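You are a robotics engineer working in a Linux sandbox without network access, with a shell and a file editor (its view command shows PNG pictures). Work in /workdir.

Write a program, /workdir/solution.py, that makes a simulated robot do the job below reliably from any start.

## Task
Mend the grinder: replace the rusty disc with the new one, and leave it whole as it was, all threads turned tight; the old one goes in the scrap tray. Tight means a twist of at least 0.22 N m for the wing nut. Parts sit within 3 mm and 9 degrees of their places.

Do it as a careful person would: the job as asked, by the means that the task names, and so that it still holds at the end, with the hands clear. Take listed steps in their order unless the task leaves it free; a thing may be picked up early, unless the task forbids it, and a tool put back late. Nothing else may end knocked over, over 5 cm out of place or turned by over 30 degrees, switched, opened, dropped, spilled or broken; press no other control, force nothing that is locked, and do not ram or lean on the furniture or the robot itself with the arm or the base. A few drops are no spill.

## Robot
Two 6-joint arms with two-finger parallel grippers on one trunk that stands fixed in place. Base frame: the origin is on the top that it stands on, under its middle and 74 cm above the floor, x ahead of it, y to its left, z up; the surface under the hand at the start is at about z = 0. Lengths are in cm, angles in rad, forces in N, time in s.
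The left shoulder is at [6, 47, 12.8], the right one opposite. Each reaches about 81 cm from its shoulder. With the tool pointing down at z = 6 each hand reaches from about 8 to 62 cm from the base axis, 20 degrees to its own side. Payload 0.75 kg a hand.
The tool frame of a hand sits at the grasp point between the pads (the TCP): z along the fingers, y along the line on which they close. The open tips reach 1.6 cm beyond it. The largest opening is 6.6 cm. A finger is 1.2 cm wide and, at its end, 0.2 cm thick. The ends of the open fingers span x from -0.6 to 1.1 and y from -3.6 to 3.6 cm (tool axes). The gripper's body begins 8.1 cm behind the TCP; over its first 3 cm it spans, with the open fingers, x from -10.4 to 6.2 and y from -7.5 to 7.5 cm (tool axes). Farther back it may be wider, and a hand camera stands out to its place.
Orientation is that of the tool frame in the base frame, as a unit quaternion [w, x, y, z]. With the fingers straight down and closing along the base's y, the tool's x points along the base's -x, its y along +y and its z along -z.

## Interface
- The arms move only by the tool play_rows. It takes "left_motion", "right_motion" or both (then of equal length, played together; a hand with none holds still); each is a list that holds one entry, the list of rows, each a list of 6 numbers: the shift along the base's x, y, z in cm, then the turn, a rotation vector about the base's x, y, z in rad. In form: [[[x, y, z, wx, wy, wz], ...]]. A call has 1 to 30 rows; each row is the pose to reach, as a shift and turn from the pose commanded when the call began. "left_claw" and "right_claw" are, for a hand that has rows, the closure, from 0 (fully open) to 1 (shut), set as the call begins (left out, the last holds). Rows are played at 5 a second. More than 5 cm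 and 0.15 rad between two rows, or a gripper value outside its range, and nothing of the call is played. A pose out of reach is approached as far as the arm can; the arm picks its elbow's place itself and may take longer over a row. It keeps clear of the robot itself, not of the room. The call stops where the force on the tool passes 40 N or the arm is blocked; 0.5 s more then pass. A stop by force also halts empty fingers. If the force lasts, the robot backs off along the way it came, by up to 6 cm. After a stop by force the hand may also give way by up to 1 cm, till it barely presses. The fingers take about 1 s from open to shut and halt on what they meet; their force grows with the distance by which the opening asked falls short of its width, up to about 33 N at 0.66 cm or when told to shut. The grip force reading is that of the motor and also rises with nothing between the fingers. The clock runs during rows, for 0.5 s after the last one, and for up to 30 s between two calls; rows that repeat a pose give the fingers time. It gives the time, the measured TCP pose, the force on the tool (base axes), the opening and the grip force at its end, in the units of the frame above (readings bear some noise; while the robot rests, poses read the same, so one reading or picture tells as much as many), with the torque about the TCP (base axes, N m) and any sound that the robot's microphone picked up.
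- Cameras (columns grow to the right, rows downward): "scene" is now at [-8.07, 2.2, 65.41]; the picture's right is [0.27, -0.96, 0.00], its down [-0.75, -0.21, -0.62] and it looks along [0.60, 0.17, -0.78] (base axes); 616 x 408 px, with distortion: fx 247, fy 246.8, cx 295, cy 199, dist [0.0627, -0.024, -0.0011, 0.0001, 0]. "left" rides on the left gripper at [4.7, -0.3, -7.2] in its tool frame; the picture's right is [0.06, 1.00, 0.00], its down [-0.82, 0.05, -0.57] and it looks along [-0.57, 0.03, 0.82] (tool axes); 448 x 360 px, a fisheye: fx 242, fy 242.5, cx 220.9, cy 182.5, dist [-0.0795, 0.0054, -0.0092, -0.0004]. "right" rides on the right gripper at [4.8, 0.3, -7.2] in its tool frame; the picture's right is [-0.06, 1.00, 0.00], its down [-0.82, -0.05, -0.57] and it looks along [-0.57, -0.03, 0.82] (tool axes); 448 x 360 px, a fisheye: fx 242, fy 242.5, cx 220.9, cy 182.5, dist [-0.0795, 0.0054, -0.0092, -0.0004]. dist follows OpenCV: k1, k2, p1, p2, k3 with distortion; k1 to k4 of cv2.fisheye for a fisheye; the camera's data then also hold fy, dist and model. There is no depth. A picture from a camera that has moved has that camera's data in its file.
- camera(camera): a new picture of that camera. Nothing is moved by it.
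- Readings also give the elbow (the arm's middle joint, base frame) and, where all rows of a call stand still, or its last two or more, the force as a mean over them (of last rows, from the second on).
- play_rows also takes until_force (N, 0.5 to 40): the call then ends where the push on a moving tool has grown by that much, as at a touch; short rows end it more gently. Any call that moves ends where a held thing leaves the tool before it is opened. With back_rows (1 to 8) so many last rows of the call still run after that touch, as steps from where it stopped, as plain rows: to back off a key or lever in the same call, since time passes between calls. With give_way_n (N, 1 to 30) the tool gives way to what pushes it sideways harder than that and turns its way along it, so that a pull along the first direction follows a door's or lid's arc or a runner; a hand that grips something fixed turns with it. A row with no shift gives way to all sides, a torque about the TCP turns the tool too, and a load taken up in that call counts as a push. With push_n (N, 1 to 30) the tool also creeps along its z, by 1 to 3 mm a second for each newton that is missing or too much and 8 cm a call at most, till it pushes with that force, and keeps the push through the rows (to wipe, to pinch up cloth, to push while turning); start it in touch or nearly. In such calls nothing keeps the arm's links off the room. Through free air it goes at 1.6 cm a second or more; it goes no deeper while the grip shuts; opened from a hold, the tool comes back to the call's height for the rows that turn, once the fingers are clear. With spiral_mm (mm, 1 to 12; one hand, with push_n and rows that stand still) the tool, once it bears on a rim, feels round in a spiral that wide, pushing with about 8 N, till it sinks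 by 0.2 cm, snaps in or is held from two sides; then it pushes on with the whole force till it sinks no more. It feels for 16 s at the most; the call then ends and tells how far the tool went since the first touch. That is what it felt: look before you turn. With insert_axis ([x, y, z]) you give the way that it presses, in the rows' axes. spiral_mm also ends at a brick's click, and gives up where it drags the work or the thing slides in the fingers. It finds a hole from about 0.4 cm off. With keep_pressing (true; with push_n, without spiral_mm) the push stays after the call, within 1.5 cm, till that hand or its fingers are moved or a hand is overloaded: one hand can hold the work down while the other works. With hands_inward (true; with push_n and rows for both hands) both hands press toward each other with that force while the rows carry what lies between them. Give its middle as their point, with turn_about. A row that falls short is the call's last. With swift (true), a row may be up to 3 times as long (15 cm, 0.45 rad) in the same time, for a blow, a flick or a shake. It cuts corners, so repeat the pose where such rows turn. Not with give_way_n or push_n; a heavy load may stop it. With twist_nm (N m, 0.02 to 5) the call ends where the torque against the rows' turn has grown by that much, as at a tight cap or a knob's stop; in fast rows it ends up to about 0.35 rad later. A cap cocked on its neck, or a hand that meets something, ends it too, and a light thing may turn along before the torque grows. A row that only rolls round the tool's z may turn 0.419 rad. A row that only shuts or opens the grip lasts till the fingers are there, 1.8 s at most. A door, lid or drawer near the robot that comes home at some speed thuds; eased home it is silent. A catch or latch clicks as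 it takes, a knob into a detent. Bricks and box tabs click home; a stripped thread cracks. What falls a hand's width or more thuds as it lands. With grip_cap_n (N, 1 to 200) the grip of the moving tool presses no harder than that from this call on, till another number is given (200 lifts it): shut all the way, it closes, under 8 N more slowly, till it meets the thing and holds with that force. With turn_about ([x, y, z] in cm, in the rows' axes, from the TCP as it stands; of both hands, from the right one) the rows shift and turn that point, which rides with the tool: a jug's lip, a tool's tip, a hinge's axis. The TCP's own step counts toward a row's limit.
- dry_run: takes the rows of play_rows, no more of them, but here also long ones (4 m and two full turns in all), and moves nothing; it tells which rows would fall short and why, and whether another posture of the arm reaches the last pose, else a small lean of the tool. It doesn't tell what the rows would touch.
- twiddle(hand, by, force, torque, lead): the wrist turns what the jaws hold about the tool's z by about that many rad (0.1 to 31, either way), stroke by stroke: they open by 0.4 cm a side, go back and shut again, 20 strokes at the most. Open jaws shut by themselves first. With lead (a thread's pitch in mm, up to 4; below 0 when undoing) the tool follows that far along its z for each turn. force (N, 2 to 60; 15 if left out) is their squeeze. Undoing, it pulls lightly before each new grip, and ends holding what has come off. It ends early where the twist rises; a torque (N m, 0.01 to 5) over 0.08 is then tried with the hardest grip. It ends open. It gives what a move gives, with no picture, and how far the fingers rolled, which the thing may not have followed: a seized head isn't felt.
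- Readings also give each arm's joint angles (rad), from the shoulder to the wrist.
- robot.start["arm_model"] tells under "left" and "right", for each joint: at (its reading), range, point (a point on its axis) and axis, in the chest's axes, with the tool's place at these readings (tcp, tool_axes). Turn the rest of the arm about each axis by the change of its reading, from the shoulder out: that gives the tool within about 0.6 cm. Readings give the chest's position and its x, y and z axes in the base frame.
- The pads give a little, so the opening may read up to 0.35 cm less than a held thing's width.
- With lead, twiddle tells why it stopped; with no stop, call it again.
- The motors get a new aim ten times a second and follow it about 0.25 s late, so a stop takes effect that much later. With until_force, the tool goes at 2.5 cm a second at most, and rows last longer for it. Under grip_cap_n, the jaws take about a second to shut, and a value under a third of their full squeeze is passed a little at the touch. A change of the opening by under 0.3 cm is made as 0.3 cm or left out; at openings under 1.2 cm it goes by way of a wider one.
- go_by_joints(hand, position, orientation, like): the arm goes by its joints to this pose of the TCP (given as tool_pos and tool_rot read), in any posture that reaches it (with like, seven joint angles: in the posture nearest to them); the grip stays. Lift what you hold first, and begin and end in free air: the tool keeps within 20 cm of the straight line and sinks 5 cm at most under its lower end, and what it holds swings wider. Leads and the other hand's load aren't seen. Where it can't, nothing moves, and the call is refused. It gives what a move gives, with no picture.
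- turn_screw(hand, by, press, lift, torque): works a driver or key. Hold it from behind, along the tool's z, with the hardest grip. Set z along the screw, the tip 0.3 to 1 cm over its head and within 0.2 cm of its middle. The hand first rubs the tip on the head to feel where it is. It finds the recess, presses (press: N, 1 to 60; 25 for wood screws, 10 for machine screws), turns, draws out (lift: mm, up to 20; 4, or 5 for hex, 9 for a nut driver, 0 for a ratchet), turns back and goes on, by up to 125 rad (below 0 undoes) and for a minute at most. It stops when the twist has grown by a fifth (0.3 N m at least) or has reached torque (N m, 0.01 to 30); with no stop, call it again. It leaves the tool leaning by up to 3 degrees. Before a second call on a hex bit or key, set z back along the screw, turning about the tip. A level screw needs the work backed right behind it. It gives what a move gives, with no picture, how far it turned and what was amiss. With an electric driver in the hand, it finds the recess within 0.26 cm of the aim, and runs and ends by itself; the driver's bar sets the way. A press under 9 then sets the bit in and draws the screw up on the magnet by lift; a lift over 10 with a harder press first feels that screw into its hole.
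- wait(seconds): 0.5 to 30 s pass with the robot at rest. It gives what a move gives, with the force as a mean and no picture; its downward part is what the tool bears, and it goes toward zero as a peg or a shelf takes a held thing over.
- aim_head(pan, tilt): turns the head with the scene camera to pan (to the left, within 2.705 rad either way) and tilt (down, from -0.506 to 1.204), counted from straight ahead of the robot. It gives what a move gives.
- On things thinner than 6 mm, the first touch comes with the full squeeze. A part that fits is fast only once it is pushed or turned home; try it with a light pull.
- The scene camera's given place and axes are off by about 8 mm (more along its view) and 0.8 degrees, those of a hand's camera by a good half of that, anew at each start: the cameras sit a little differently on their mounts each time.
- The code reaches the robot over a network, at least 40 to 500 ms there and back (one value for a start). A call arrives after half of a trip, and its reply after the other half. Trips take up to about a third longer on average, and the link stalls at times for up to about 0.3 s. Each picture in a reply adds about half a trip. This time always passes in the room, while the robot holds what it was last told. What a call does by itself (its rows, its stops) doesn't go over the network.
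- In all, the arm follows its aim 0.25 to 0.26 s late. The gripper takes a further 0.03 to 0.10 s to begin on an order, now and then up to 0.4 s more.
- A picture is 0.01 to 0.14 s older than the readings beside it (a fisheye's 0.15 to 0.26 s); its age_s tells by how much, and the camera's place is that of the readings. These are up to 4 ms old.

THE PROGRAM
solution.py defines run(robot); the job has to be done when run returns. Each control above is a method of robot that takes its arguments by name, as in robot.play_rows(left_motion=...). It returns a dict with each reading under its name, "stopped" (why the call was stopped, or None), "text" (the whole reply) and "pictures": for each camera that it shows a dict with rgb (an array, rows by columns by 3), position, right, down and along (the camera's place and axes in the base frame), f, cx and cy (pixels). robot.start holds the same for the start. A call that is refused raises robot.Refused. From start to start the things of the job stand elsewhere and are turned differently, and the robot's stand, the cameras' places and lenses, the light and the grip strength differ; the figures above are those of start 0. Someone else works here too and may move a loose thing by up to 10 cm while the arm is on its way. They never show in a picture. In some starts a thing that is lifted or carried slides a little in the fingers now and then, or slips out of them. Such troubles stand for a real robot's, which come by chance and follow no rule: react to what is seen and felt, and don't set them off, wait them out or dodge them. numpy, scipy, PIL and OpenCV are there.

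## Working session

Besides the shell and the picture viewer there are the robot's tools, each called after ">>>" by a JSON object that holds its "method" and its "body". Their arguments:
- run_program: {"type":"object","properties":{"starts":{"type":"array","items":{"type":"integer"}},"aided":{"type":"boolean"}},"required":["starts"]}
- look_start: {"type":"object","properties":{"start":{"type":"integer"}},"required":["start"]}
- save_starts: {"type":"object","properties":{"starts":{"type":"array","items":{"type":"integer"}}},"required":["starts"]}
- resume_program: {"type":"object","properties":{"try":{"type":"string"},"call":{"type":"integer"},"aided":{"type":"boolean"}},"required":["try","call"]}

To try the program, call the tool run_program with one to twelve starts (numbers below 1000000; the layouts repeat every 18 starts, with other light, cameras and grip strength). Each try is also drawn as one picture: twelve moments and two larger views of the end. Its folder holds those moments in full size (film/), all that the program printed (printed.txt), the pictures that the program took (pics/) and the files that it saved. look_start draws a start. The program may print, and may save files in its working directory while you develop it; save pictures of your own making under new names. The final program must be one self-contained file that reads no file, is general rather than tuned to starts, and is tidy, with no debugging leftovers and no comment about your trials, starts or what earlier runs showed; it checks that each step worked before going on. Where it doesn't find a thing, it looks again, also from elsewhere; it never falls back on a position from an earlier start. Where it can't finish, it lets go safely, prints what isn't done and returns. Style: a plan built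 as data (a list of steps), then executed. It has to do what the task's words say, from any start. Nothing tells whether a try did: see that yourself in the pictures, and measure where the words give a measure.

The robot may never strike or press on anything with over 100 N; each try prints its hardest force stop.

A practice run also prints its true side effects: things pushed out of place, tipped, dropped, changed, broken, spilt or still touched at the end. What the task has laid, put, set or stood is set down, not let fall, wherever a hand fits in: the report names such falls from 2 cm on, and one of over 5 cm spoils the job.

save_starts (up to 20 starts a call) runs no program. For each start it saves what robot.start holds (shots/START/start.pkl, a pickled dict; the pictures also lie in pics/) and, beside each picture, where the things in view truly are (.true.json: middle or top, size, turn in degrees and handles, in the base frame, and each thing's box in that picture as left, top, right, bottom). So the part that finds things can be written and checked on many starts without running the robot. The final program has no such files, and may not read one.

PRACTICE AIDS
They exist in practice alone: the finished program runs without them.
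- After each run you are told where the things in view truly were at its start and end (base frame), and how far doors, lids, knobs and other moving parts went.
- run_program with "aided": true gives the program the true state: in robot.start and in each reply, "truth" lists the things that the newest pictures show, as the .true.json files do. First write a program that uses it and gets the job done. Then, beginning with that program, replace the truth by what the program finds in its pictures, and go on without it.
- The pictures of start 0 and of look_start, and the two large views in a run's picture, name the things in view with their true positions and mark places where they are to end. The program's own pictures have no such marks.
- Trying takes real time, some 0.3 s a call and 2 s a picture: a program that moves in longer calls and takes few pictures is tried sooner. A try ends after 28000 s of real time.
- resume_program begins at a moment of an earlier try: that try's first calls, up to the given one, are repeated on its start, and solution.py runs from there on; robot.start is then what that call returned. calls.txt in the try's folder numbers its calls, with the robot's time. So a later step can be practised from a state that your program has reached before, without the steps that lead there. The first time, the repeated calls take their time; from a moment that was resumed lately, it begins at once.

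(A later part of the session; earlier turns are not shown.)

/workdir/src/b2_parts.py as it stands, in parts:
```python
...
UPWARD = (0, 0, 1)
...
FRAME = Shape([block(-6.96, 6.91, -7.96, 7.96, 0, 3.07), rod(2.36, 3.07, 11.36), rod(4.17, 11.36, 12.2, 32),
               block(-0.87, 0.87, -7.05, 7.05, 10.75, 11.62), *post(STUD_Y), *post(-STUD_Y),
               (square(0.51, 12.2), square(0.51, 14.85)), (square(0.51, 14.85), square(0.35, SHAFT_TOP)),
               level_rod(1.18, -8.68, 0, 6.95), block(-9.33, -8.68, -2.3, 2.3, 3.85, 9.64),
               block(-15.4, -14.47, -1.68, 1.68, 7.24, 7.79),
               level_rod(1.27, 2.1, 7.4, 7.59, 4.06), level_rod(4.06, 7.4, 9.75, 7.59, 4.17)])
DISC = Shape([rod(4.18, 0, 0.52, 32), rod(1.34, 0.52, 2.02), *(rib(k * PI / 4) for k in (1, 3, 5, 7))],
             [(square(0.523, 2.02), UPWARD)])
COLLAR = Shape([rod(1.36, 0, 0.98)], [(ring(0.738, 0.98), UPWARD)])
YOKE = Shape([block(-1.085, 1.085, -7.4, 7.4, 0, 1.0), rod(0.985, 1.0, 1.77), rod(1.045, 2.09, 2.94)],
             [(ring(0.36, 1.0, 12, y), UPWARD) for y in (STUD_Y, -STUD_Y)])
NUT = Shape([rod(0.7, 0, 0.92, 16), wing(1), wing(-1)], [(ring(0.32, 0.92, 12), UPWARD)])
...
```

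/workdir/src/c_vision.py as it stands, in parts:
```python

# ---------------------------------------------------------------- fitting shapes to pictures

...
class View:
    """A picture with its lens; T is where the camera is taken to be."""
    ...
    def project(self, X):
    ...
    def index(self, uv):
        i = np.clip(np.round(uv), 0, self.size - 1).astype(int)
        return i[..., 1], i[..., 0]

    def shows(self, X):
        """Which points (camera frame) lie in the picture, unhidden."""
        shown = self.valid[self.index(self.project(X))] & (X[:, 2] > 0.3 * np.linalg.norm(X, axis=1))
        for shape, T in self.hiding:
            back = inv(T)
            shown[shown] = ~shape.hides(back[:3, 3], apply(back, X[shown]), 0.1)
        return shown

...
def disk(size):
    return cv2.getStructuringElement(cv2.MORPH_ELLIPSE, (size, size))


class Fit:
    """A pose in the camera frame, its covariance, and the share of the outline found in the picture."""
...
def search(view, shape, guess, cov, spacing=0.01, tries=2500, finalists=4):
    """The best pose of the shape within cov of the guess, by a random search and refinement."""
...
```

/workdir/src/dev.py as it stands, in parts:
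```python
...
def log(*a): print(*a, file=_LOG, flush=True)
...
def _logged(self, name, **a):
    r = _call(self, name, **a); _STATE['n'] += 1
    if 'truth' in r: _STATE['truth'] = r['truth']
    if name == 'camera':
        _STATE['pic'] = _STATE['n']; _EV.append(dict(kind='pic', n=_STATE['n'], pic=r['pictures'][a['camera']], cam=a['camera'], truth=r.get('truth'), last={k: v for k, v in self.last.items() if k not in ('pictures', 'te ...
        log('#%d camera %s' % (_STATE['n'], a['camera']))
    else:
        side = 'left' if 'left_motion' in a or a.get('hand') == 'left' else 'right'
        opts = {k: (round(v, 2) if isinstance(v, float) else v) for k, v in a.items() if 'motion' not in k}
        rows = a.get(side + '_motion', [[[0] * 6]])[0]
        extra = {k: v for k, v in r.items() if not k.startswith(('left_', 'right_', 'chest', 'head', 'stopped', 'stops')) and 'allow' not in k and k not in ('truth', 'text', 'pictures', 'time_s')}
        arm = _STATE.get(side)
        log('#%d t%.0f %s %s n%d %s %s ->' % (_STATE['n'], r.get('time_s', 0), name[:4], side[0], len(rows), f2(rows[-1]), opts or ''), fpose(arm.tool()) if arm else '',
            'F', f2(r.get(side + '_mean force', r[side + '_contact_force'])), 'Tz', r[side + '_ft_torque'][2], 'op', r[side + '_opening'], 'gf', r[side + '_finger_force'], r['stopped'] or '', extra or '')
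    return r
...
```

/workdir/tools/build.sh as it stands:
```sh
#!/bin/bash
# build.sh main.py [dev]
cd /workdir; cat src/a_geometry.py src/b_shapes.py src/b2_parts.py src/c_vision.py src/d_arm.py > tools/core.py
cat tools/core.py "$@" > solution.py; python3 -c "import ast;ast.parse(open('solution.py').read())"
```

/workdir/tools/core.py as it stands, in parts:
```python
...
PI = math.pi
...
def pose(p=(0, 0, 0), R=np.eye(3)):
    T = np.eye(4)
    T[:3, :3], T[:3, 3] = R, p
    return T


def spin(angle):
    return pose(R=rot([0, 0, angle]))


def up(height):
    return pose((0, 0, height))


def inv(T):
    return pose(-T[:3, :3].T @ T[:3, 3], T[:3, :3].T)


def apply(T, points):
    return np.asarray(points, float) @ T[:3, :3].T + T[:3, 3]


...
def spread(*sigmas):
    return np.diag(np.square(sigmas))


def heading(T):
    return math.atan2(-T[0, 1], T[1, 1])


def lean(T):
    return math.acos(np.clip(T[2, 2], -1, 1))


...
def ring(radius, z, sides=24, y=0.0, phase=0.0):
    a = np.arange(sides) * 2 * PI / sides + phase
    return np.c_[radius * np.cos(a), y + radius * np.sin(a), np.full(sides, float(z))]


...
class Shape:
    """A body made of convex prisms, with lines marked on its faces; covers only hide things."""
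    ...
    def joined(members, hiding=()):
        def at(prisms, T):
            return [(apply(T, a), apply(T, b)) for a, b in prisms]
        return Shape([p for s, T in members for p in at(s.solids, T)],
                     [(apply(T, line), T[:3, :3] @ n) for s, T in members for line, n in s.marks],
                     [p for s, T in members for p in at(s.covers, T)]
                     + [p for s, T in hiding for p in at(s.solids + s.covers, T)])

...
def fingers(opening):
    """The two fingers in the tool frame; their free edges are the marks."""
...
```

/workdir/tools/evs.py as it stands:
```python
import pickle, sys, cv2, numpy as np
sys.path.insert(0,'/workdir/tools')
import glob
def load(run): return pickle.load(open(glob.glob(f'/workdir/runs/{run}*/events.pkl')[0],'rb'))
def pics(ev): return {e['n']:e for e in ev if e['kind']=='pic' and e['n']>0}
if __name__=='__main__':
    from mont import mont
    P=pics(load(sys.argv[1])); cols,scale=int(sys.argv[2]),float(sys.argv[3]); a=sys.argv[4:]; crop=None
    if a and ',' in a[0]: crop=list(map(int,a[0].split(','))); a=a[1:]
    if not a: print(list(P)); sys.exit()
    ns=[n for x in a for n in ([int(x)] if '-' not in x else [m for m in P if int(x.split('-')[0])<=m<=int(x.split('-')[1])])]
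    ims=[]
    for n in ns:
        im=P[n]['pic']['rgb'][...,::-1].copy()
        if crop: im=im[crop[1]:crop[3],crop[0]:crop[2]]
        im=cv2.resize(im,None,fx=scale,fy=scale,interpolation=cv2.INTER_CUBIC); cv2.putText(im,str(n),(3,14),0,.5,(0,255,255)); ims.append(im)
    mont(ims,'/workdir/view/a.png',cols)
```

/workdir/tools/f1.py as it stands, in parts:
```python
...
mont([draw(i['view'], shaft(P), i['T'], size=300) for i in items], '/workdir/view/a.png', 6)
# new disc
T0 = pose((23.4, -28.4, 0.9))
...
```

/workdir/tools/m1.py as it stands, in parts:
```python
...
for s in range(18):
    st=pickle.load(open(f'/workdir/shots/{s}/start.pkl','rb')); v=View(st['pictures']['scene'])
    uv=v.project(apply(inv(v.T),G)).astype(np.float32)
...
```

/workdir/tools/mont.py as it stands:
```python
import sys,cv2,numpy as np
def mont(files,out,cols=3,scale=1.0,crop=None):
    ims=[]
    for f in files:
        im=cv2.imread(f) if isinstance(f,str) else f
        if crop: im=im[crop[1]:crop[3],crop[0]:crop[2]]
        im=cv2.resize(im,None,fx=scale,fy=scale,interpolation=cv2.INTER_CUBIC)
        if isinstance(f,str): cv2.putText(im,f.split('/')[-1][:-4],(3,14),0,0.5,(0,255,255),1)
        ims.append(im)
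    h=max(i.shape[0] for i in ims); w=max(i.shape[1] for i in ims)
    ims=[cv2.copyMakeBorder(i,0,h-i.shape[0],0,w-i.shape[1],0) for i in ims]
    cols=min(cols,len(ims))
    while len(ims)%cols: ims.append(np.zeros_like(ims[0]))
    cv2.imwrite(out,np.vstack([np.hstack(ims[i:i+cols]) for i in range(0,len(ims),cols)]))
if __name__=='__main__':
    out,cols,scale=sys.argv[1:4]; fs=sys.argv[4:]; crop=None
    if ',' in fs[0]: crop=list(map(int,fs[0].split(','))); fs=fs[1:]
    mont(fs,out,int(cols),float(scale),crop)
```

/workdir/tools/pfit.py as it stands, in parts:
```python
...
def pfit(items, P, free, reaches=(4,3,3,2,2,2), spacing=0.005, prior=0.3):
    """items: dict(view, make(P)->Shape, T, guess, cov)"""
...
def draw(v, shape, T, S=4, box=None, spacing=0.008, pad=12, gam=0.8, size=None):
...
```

View /workdir/view/a.png

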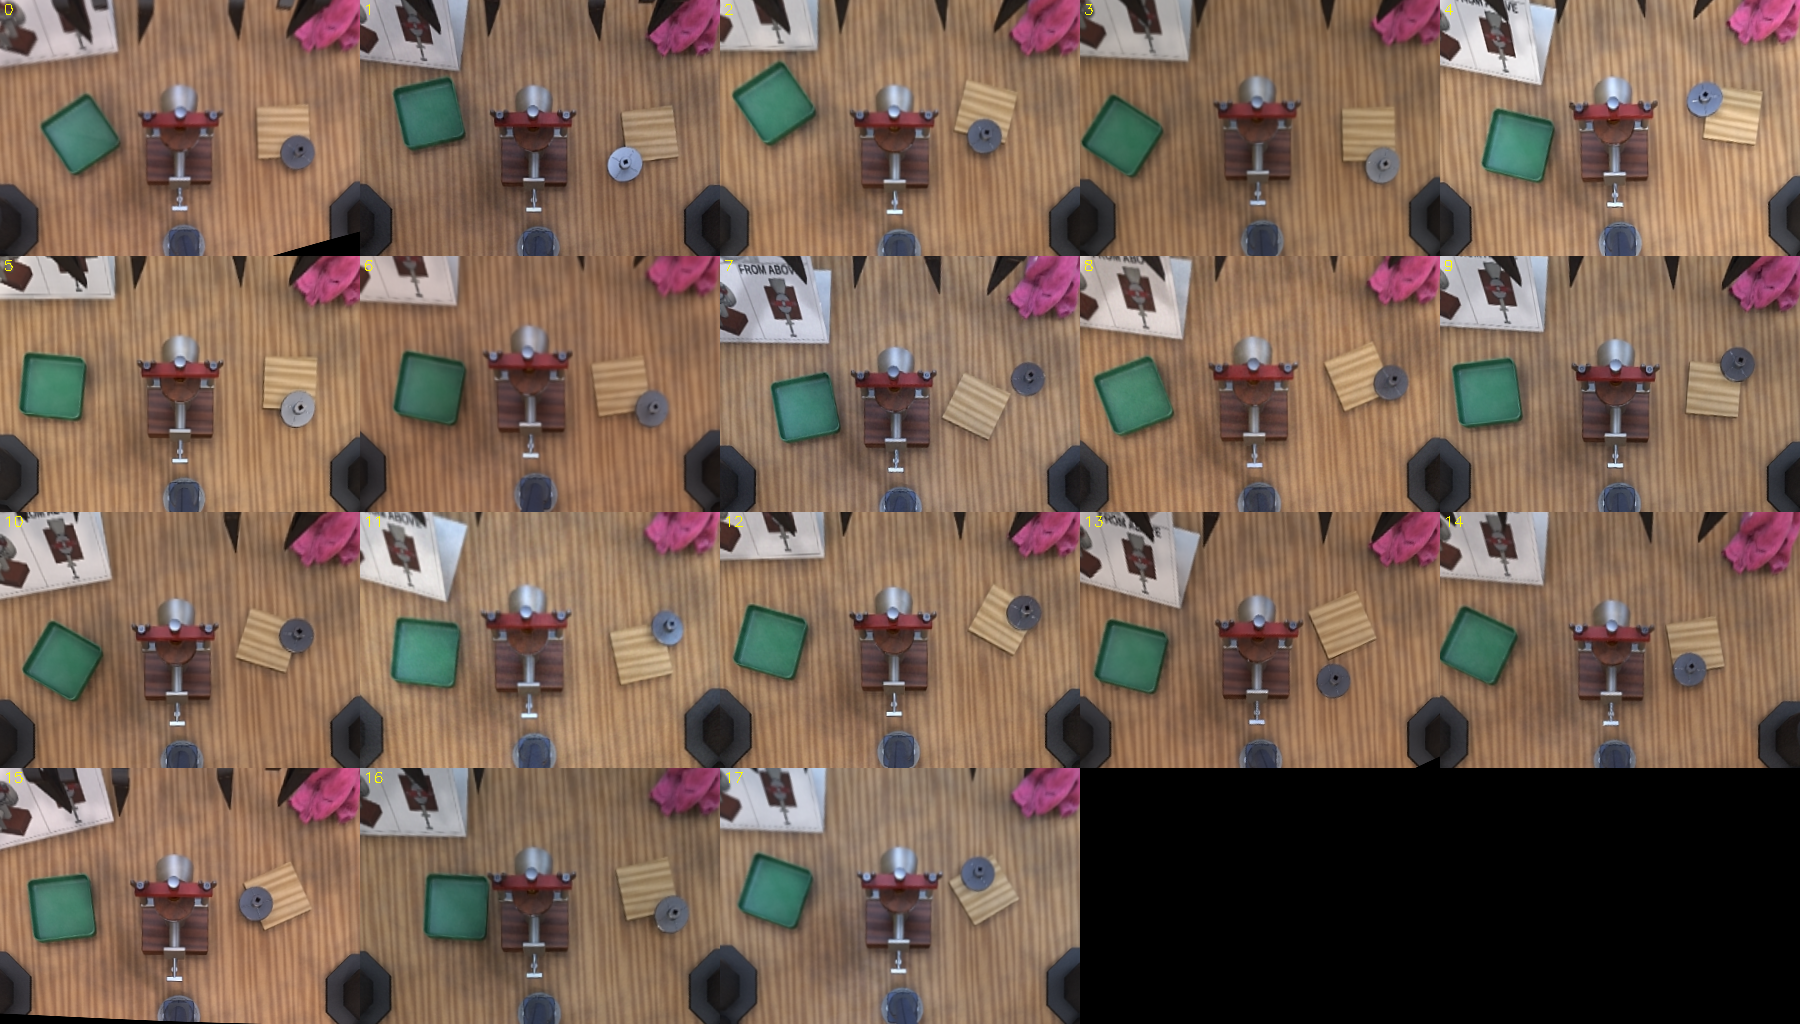

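```bash
cd /workdir/tools && cat > m2.py <<'EOF'
from pfit import *
import pickle, json
def tint(v):
    l = np.log(cv2.GaussianBlur(v.rgb.astype(np.float32), (0, 0), 0.7) + 4)
    t = np.stack([l[..., 0] - l[..., 1], l[..., 2] - l[..., 1], l.mean(2)], -1)
    wood = v.valid & (t[..., 0] > 0.1) & (t[..., 2] > 3.8) & (t[..., 1] < -0.15)
    return t - np.median(t[wood], 0), np.median(t[wood], 0)
def samp(v, t, P):
    X = apply(inv(v.T), P); ok = v.shows(X)
    return t[v.index(v.project(X[ok]))]
S = {}
for s in range(18):
    st=pickle.load(open(f'/workdir/shots/{s}/start.pkl','rb')); tr={t['name']:t for t in json.load(open(f'/workdir/shots/{s}/pics/000_scene.true.json'))['things']}
    v=View(st['pictures']['scene']); t, w = tint(v); S.setdefault('wood', []).append(w)
    for name, P in (('tray', ring(3, .4) + [*tr['scrap tray']['centre'][:2], 0]), ('disc', ring(2, 0) + tr['new disc']['centre']), ('board', ring(4, .5) + tr['spares board']['centre']),
          ('table1', ring(3, 0) + [10, 20, 0]), ('table2', ring(3, 0) + [8, -20, 0]), ('table3', ring(3, 0) + [48, -10, 0]), ('base', ring(1, 3) + [18, 6, 0]), ('robot', ring(2, 3) + [6, 42, 0])):
        S.setdefault(name, []).append(np.median(samp(v, t, P), 0))
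    x, y = np.unravel_index(np.argmax(cv2.GaussianBlur((t[..., 0] * (t[..., 1] < .8)), (0, 0), 1.5)[140:260, 250:360]), (120, 110)); S.setdefault('yoke', []).append(t[x + 140, y + 250])
for k, a in S.items(): print(k, np.median(a, 0), np.min(a, 0), np.max(a, 0))
ev = load('018'); Pc = pics(ev)
for n, name, uv in ((213, 'yoke', (224, 60)), (213, 'yoke', (221, 140)), (203, 'yoke', (235, 60)), (268, 'collar', (215, 86)), (264, 'collar', (212, 112)), (266, 'collar', (212, 105)), (181, 'nut', (216, 99)), (171, 'nut', (220, 158)), (346, 'disc', (190, 100)), (346, 'disc', (260, 100)), (346, 'board', (260, 170)),(321, 'rusty', (205, 90)), (321, 'tray', (225, 45))):
    v = View(Pc[n]['pic']); t, w = tint(v); print(n, name, t[uv[1], uv[0]], w)
EOF
python3 m2.py
```

```text
wood [ 0.251 -0.255  4.805] [ 0.193 -0.283  4.685] [ 0.299 -0.188  4.948]
tray [-0.842  0.086 -0.211] [-0.879  0.054 -0.352] [-0.751  0.157 -0.114]
disc [-0.261  0.386 -0.203] [-0.357  0.325 -0.444] [-0.182  0.478  0.416]
board [-0.081  0.011  0.202] [-0.098 -0.014  0.148] [-0.068  0.043  0.265]
table1 [ 0.012  0.018 -0.079] [ 0.002  0.009 -0.134] [0.025 0.028 0.001]
table2 [ 0.011 -0.019  0.055] [-0.01  -0.026 -0.003] [ 0.022 -0.009  0.124]
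table3 [-0.025  0.019  0.047] [-0.034  0.009 -0.031] [-0.008  0.04   0.099]
base [ 0.074  0.219 -0.553] [ 0.015  0.129 -0.685] [ 0.106  0.28  -0.393]
robot [-0.181  0.28  -1.215] [-0.241  0.246 -1.274] [-0.155  0.322 -1.109]
yoke [ 0.762  0.115 -0.918] [ 0.693  0.066 -1.082] [ 0.826  0.206 -0.753]
213 yoke [ 0.409  0.316 -0.262] [ 0.237 -0.229  4.698]
213 yoke [ 0.395  0.358 -0.159] [ 0.237 -0.229  4.698]
203 yoke [ 0.461  0.311 -0.271] [ 0.262 -0.245  4.495]
268 collar [-0.12  -0.507  0.001] [ 0.284 -0.285  4.712]
264 collar [ 0.001 -0.641 -0.508] [ 0.292 -0.288  4.631]
266 collar [-0.17  -0.429  0.307] [ 0.29  -0.284  4.666]
181 nut [-0.359  0.448  0.431] [ 0.241 -0.231  4.715]
171 nut [-0.374  0.472 -0.176] [ 0.268 -0.239  4.501]
346 disc [-0.288  0.408 -0.196] [ 0.282 -0.282  4.701]
346 disc [-0.371  0.406  0.642] [ 0.282 -0.282  4.701]
346 board [-0.056 -0.035  0.148] [ 0.282 -0.282  4.701]
321 rusty [ 0.177  0.081 -0.923] [ 0.227 -0.231  4.778]
321 tray [-0.687  0.153 -0.338] [ 0.227 -0.231  4.778]
```

```bash
cd /workdir && cat > src/c2_table.py <<'EOF'


# ---------------------------------------------------------------- colours on the table

CELL = 0.25
GRID = np.stack(np.meshgrid(np.arange(-4, 60, CELL), np.arange(-46, 46, CELL), indexing="ij"), -1)

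# Lower and upper bounds of log(red / green), log(blue / green) and log(brightness), less those of the table.
STEEL = (-0.55, 0.17, -0.75), (-0.1, 0.8, 2)
BRASS = (-0.4, -3, -1.2), (0.35, -0.2, 2)
RED = (0.27, 0.0, -1.5), (3, 0.5, 0.3)
RUST = (0.09, -0.1, -1.4), (0.45, 0.35, -0.2)
GREEN = (-3, -0.3, -2), (-0.5, 0.35, 1)


def overhead(view, height):
    """The picture's colours on a level plane, cell by cell, against the table's; NaN where it is hidden."""
    level = np.log(cv2.GaussianBlur(view.rgb.astype(np.float32), (0, 0), 0.6) + 4)
    tints = np.stack([level[..., 0] - level[..., 1], level[..., 2] - level[..., 1], level.mean(2)], -1)
    wooden = view.valid & (tints[..., 0] > 0.1) & (tints[..., 1] < -0.12) & (tints[..., 2] > 3.8)
    tints -= np.median(tints[wooden if wooden.any() else view.valid], 0)
    X = apply(inv(view.T) @ up(height), np.pad(GRID, ((0, 0), (0, 0), (0, 1))))
    cells = cv2.remap(tints, view.project(X).astype(np.float32), None, cv2.INTER_LINEAR)
    cells[~view.shows(X.reshape(-1, 3)).reshape(X.shape[:2])] = np.nan
    return cells


def patches(view, colour, height, area):
    """Poses on the table under the patches of a colour that cover about so many square cm, y along each."""
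    cells = overhead(view, height)
    mask = np.all((cells > colour[0]) & (cells < colour[1]), -1)
    count, labels = cv2.connectedComponents(cv2.dilate(mask.astype(np.uint8), disk(11)))
    found = []
    for k in range(1, count):
        points = GRID[mask & (labels == k)]
        if 0.3 < len(points) * CELL ** 2 / area < 3:
            x, y = np.linalg.eigh(np.cov(points.T))[1][:, 1]
            found.append(pose((*points.mean(0), 0)) @ spin(math.atan2(-x, y)))
    return found


def bare_table(view):
    """Which cells the picture shows, and which of them are bare table."""
    cells = overhead(view, 0)
    seen = np.isfinite(cells[..., 0])
    share = cv2.GaussianBlur(seen.astype(np.float32), (0, 0), 0.6 / CELL)
    red, blue, light = np.moveaxis(cv2.GaussianBlur(np.nan_to_num(cells), (0, 0), 0.6 / CELL), 2, 0) / (share + 1e-6)
    return seen, seen & (np.abs(red) < 0.08) & (np.abs(blue) < 0.1) & (red - 0.2 * light > -0.075) & (light > -0.8)
EOF
sed -i 's#src/c_vision.py src/d_arm.py#src/c_vision.py src/c2_table.py src/d_arm.py#' tools/build.sh; tools/build.sh src/x4.py src/dev.py
cat > tools/m3.py <<'EOF'
from pfit import *
import pickle, json, time
ims=[]
G = Shape.joined([(FRAME, pose()), (DISC, up(12.2)), (COLLAR, up(14.2)), (YOKE, up(15.3)), (NUT, pose((0, 6.2, 16.3))), (NUT, pose((0, -6.2, 16.3)))])
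def ph(T): return np.r_[T[:3, 3], np.degrees(heading(T))].round(1)
def show(v):
    seen, bare = bare_table(v)
    im = cv2.remap(v.rgb, v.project(apply(inv(v.T), np.pad(GRID, ((0,0),(0,0),(0,1))))).astype(np.float32), None, cv2.INTER_LINEAR)[..., ::-1].copy()
    im[seen & ~bare, 0] = 255; im[~seen] //= 4
    ims.append(im[::-1, ::-1].copy())
for s in range(18):
    st=pickle.load(open(f'/workdir/shots/{s}/start.pkl','rb')); tr={t['name']:t for t in json.load(open(f'/workdir/shots/{s}/pics/000_scene.true.json'))['things']}
    v=View(st['pictures']['scene']); t0 = time.time()
    fs = [search(v, G, inv(v.T) @ p @ spin(a), spread(1, 1, .8, .015, .015, .06), 0.008) for p in patches(v, RED, 16, 30) for a in (0, PI)]
    f = max(fs, key=Fit.merit); g = v.T @ f.T
    v.hiding = [(G, f.T)]
    print(s, [round(x.score, 2) for x in fs], ph(g), 'disc', [(p[:2, 3] - tr['new disc']['centre'][:2]).round(1) for p in patches(v, STEEL, 1.3, 55)], 'tray', [(p[:2, 3] - tr['scrap tray']['centre'][:2]).round(1) for p in patches(v, GREEN, 1.2, 225)], 'nut', len(patches(v, STEEL, 1, 1.5)), 'col', len(patches(v, BRASS, 1, 4.5)), round(time.time() - t0, 1))
    show(v)
ev = load('018'); Pc = pics(ev); F = {e['n']: e for e in ev if e['kind'] == 'fit' and e['name'] == 'joined'}
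for n in (354, 344, 340, 213, 268, 321, 181):
    v = View(Pc[n]['pic'])
    if n != 354: v.hiding = [(fingers(Pc[n]['last'][Pc[n]['cam'] + '_opening'])[1], F[186 if Pc[n]['cam'] == 'left' else 340]['hiding'][0][1])]
    v.hiding.append((FRAME, inv(v.T) @ pose((22.8, 1, 0)))); show(v)
    print(n, {k: [ph(p)[[0, 1, 3]] for p in patches(v, *a)] for k, a in dict(disc=(STEEL, 1.3, 55), nut=(STEEL, 1, 1.5), col=(BRASS, 1, 4.5), yoke=(RED, 1, 30), rust=(RUST, .7, 55), tray=(GREEN, 1.2, 225)).items()})
mont(ims,'/workdir/view/a.png',5)
EOF
cd tools; python3 m3.py | sed 's/array//g; s/np.float64//g'
```

```text
0 [(0.6), (0.49), (0.28), (0.29)] [23.2  0.4 -1.1  0.3] disc [([-22.8,  27.6]), ([-12.7, -12.4]), ([-11.2,  68.9]), ([-0.1, -0.3])] tray [([-0.4, -0.8])] nut 4 col 0 1.7
1 [(0.66), (0.54), (0.31), (0.32)] [22.7  1.5 -0.9 -0.1] disc [([-20.7,  22. ]), ([-10.6, -19.1]), ([-8.2, 63.6]), ([-0.6,  0.8])] tray [([-0.6,  0.3])] nut 1 col 0 1.5
2 [(0.63), (0.51), (0.32), (0.27)] [21.7  1.3  0.6 -0.1] disc [([-19.3, -20.4]), ([-28.4,  21. ]), ([-19.7,  61.8]), ([-1. ,  0.1])] tray [([-0.6,  0.7])] nut 0 col 0 1.6
3 [(0.24), (0.2), (0.58), (0.46), (0.26), (0.26)] [24.2  0.7 -0.4  0.4] disc [([-17.5,  29.2]), ([-10. , -10.9]), ([-5.4, 70.7]), ([ 1.2, -0.2])] tray [([ 1. , -0.3])] nut 2 col 0 1.8
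4 [(0.22), (0.23), (0.67), (0.54), (0.32), (0.35)] [23.5  1.5  0.3  1.1] disc [([-34.1,  21.1]), ([-26.1, -19.5]), ([-21.8,  63.4]), ([1.2, 0.4])] tray [([0.6, 0.8])] nut 0 col 0 1.9
5 [(0.28), (0.26), (0.66), (0.55), (0.31), (0.31)] [23.8  0.  -0.8 -0.3] disc [([-21.5,  27.1]), ([-14.3, -12.8]), ([-12.3,  67.4]), ([ 0.5, -0.7])] tray [([ 0.9, -1.3])] nut 0 col 0 1.8
6 [(0.25), (0.24), (0.61), (0.48), (0.26), (0.28)] [24.7  2.2  0.6  0.4] disc [([-19.3,  29.6]), ([-10.2, -11.5]), ([-7.1, 70.8]), ([2.2, 1. ])] tray [([2.5, 1.9])] nut 1 col 0 1.8
7 [(0.65), (0.53), (0.32), (0.34)] [21.4  0.8 -1.2 -0.1] disc [([-25.7,  -8.4]), ([-33.7,  32. ]), ([-21.3,  73.9]), ([-2.9,  0.8])] tray [([-2. , -0.5])] nut 0 col 0 1.4
8 [(0.59), (0.48), (0.27), (0.27)] [22.5  1.6  0.7  0.7] disc [([-21. ,  -7.8]), ([-29.1,  32.7]), ([-17.4,  74.6]), ([0.2, 0.4])] tray [([-0. ,  1.5])] nut 1 col 0 1.3
9 [(0.69), (0.57), (0.31), (0.29)] [22.4  1.2 -0.  -0.3] disc [([-25.9, -11.8]), ([-34.7,  29.2]), ([-24.5,  70.1]), ([-0.9,  0.2])] tray [([0. , 0.5])] nut 0 col 0 1.4
10 [(0.66), (0.55), (0.31), (0.33)] [22.   0.7 -0.2  0.5] disc [([-23.5, -12.8]), ([-31.1,  27.8]), ([-21.8,  68.7]), ([-0.7, -0.3])] tray [([-1.1, -0.3])] nut 0 col 0 1.3
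11 [(0.26), (0.25), (0.58), (0.48), (0.28), (0.3)] [23.6  2.7  1.   0.7] disc [([-29.5,  33.9]), ([-20.7,  74.7]), ([-19.9,  -7.9]), ([1.6, 1.2])] tray [([1.3, 2.6])] nut 1 col 0 1.7
12 [(0.23), (0.23), (0.69), (0.56), (0.33), (0.32)] [24.4  1.5 -0.3  0.2] disc [([-33. ,  31.2]), ([-23.9,  -9.4]), ([-22.4,  71.8]), ([1.4, 0.5])] tray [([1.6, 0.6])] nut 1 col 0 1.8
13 [(0.66), (0.54), (0.28), (0.28)] [22.2  1.2  0.   0.1] disc [([-20.2,  18.3]), ([-10.9,  59.3]), ([-12.1, -21.9]), ([-1.1,  0.5])] tray [([-0.3,  0.5])] nut 0 col 0 1.4
14 [(0.18), (0.18), (0.64), (0.54), (0.3), (0.3)] [22.4  2.3 -1.4 -0.6] disc [([-23.5,  20.1]), ([-15. ,  59.9]), ([-11.9, -21.8]), ([-1.5,  1.8])] tray [([-0.5,  0.9])] nut 1 col 0 1.8
15 [(0.67), (0.55), (0.31), (0.31)] [22.4  1.3 -0.4 -0.2] disc [([-21., -21.]), ([-26.7,  19.2]), ([-18.6,  59.5]), ([-0.8,  0.5])] tray [([-0.3,  0.4])] nut 0 col 0 1.4
16 [(0.33), (0.36), (0.64), (0.53), (0.28), (0.28), (0.29), (0.31)] [22.8  1.3  0.5  0.2] disc [([-23.7,  32.4]), ([-15.5,  -8.6]), ([-11.4,  74.4]), ([ 0.6, -0. ])] tray [([0.3, 0.6])] nut 0 col 0 2.0
17 [(0.62), (0.5), (0.29), (0.27)] [24.4  0.6 -1.3 -0.3] disc [([-32.8,  18.3]), ([-20.9, -22.4]), ([-20.1,  59.6]), ([ 0.6, -0.1])] tray [([ 1.2, -0.9])] nut 3 col 0 1.5
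354 {'disc': [([  0.6,  -0.8, -10.4]), ([ 12. , -41.3,  52.3]), ([ 12.6,  41.8, -12.7]), ([ 23.3, -28.7,  35.3])], 'nut': [([ -2.9,  45.2, 101.6]), ([ 0.7, 37.4, 43.9]), ([ 11.7, -17.3,  67. ]), ([11.8, 16.5, 49.2]), ([12.1, 30.9,  5.3]), ([31.8, -8.4, 91.6]), ([ 32.3,  -3.9, 120.1]), ([ 32. ,   7.4, 122.4]), ([37.5, -3.9, 98.9]), ([ 43. , -45. ,  14.7])], 'col': [([ 12. , -25.2,  40.8])], 'yoke': [([11.4, 29.7, 89.7]), ([ 51.2, -35.8,  -6.6])], 'rust': [([12.2, 29.7, 90.5]), ([ 28.2,  24.1, 131.6])], 'tray': [([ 27.5,  24.9, 118.4])]}
344 {'disc': [([ 21.7, -27. , -22.6])], 'nut': [([32.6, 19.1, -2.7])], 'col': [], 'yoke': [([ 50.6, -35.4,  -1.1])], 'rust': [], 'tray': []}
340 {'disc': [([ 21.8, -27.8, -21.3]), ([ 53.8,  21.4, 115.8])], 'nut': [([  9.9, -16.8,  70.8]), ([ 9.7, 19.2, 62.3]), ([24.8, 10.2, 99.5]), ([31.4,  9.1, 54.8])], 'col': [([ 10.4, -24.5, -23.3])], 'yoke': [], 'rust': [([ 25.7,  26.9, -13.3])], 'tray': [([22.3, 28.4, -5.4])]}
213 {'disc': [([ 10.3,  40.4, 120.6])], 'nut': [([12.1, 17. , 55.6])], 'col': [], 'yoke': [([11.4, 31.2, 89.1])], 'rust': [([ 9.6, 31.2, 89.9]), ([ 57. ,  39.7, 106.4])], 'tray': [([29.9, 28. , 70.8])]}
268 {'disc': [([  9.3, -40.6,  55.7]), ([ 21.8, -27.7,  72.3]), ([ 59.3, -23.7,  -2.5])], 'nut': [([ 10.4, -15.7,  62. ])], 'col': [([ 10.4, -24.3,  92.5])], 'yoke': [([ 47.4, -33.3, -40. ])], 'rust': [], 'tray': []}
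321 {'disc': [], 'nut': [([30.9, -0.5, -0.3])], 'col': [], 'yoke': [], 'rust': [([ 28.7,  25.1, 126.3]), ([ 56.2,  39.6, 114.5])], 'tray': [([ 28.2,  25.7, -16.8])]}
181 {'disc': [([ 11.5,  40.4, -44. ])], 'nut': [([ 3.8,  2.2, 26.2]), ([12.1, 17.3, 66. ]), ([13.2, -4.5, 81.8])], 'col': [], 'yoke': [], 'rust': [], 'tray': [([ 30.1,  21.8, 113.1])]}
```

View /workdir/view/a.png

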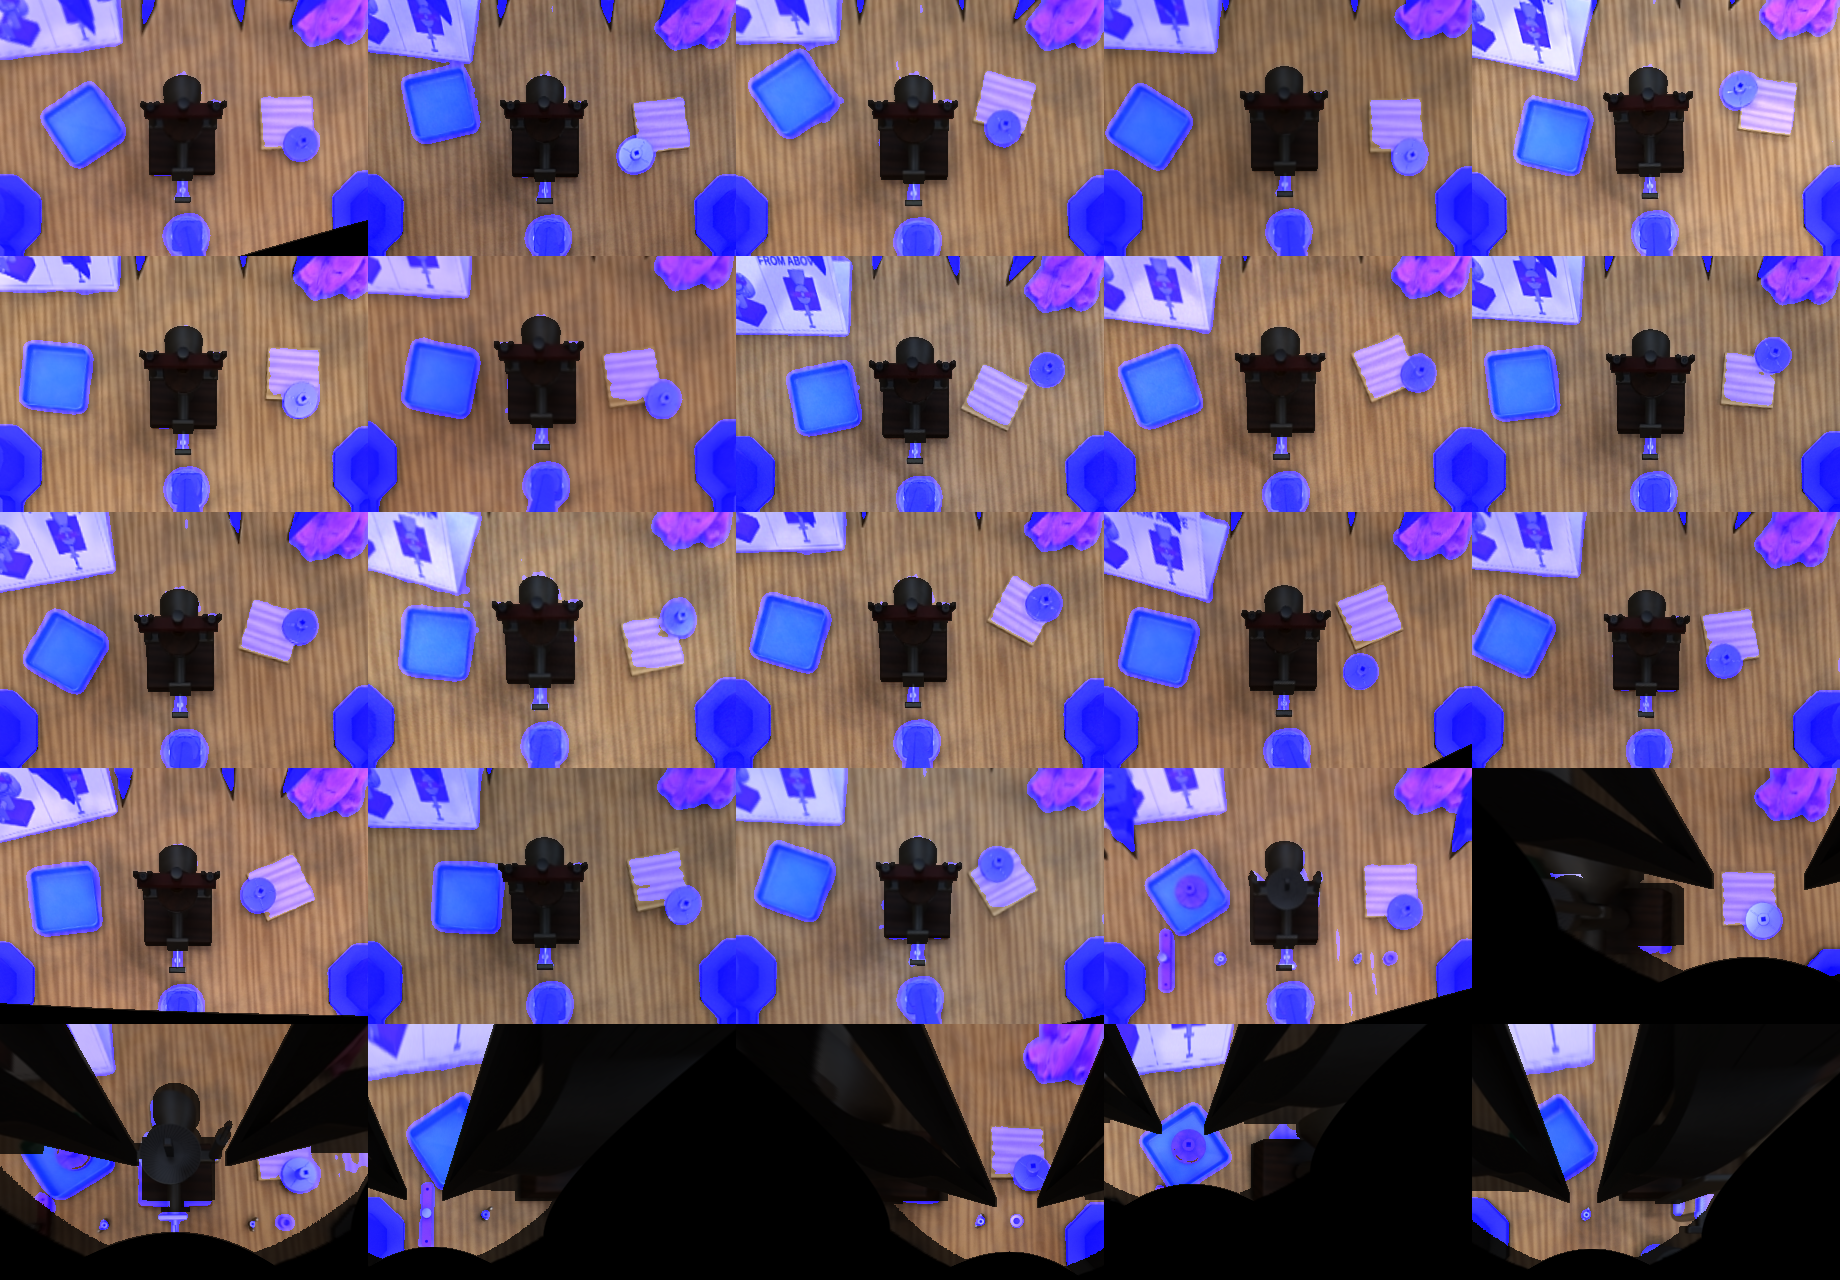

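```bash
cd /workdir/tools && cat > f3.py <<'EOF'
from pfit import *
ev = load('018'); Pc = pics(ev); F = {e['n']: e for e in ev if e['kind'] == 'fit' and e['name'] == 'joined'}
def rounded(h, r, z):
    a = np.linspace(0, PI / 2, 4)
    return np.vstack([apply(spin(k * PI / 2), np.c_[h - r + r * np.cos(a), h - r + r * np.sin(a), np.full(4, z)]) for k in range(4)])
def tray(P): return Shape(marks=[(rounded(P['o'], P['r'], 2.2), UPWARD), (rounded(P['i'], P['r'] - .3, 2.2), UPWARD)])
P = dict(o=7.5, i=7.15, r=1.0); it = []
for n in (306, 313, 315, 317, 319, 321):
    v = View(Pc[n]['pic']); v.hiding = [(fingers(Pc[n]['last']['left_opening'])[1], F[186]['hiding'][0][1])]
    g = inv(v.T) @ pose((28.2, 25.4, 0))
    f = max((search(v, tray(P), g @ spin(a), spread(1.5, 1.5, .3, .03, .03, .2)) for a in np.arange(4) * PI / 8), key=Fit.merit); T = v.T @ f.T
    print(n, f.score, f.count, T[:3, 3], np.degrees(heading(T)), np.degrees(lean(T)))
    it.append(dict(view=v, make=tray, T=f.T, guess=f.T, cov=spread(1, 1, .3, .05, .05, .2)))
P = pfit(it, P, ['i', 'r'])
mont([draw(i['view'], tray(P), i['T'], size=560) for i in it], '/workdir/view/a.png', 3)
EOF
python3 f3.py
```

```text
306 0.4257555140875264 440 [27.921 25.505 -0.022] 33.6852124012299 1.2482444785463584
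313 0.4183921780661226 492 [27.844 25.561 -0.072] 33.69181219800244 1.7427939454002614
315 0.401476598045287 478 [27.984 25.531  0.021] 33.349884757651616 0.8850761963247163
317 0.4569705275157355 441 [28.173 25.552  0.065] 33.009972142976 1.3271299882419314
319 0.473960481255159 456 [27.865 25.351 -0.008] 32.860755525226956 0.6800283685408165
321 0.5007374007392015 436 [28.047 25.492  0.072] 33.1670386383704 0.5946571851960426
{'i': (7.291, 0.003), 'r': (1.506, 0.018)}
[0.674 0.661 0.667 0.649 0.673 0.608]
```

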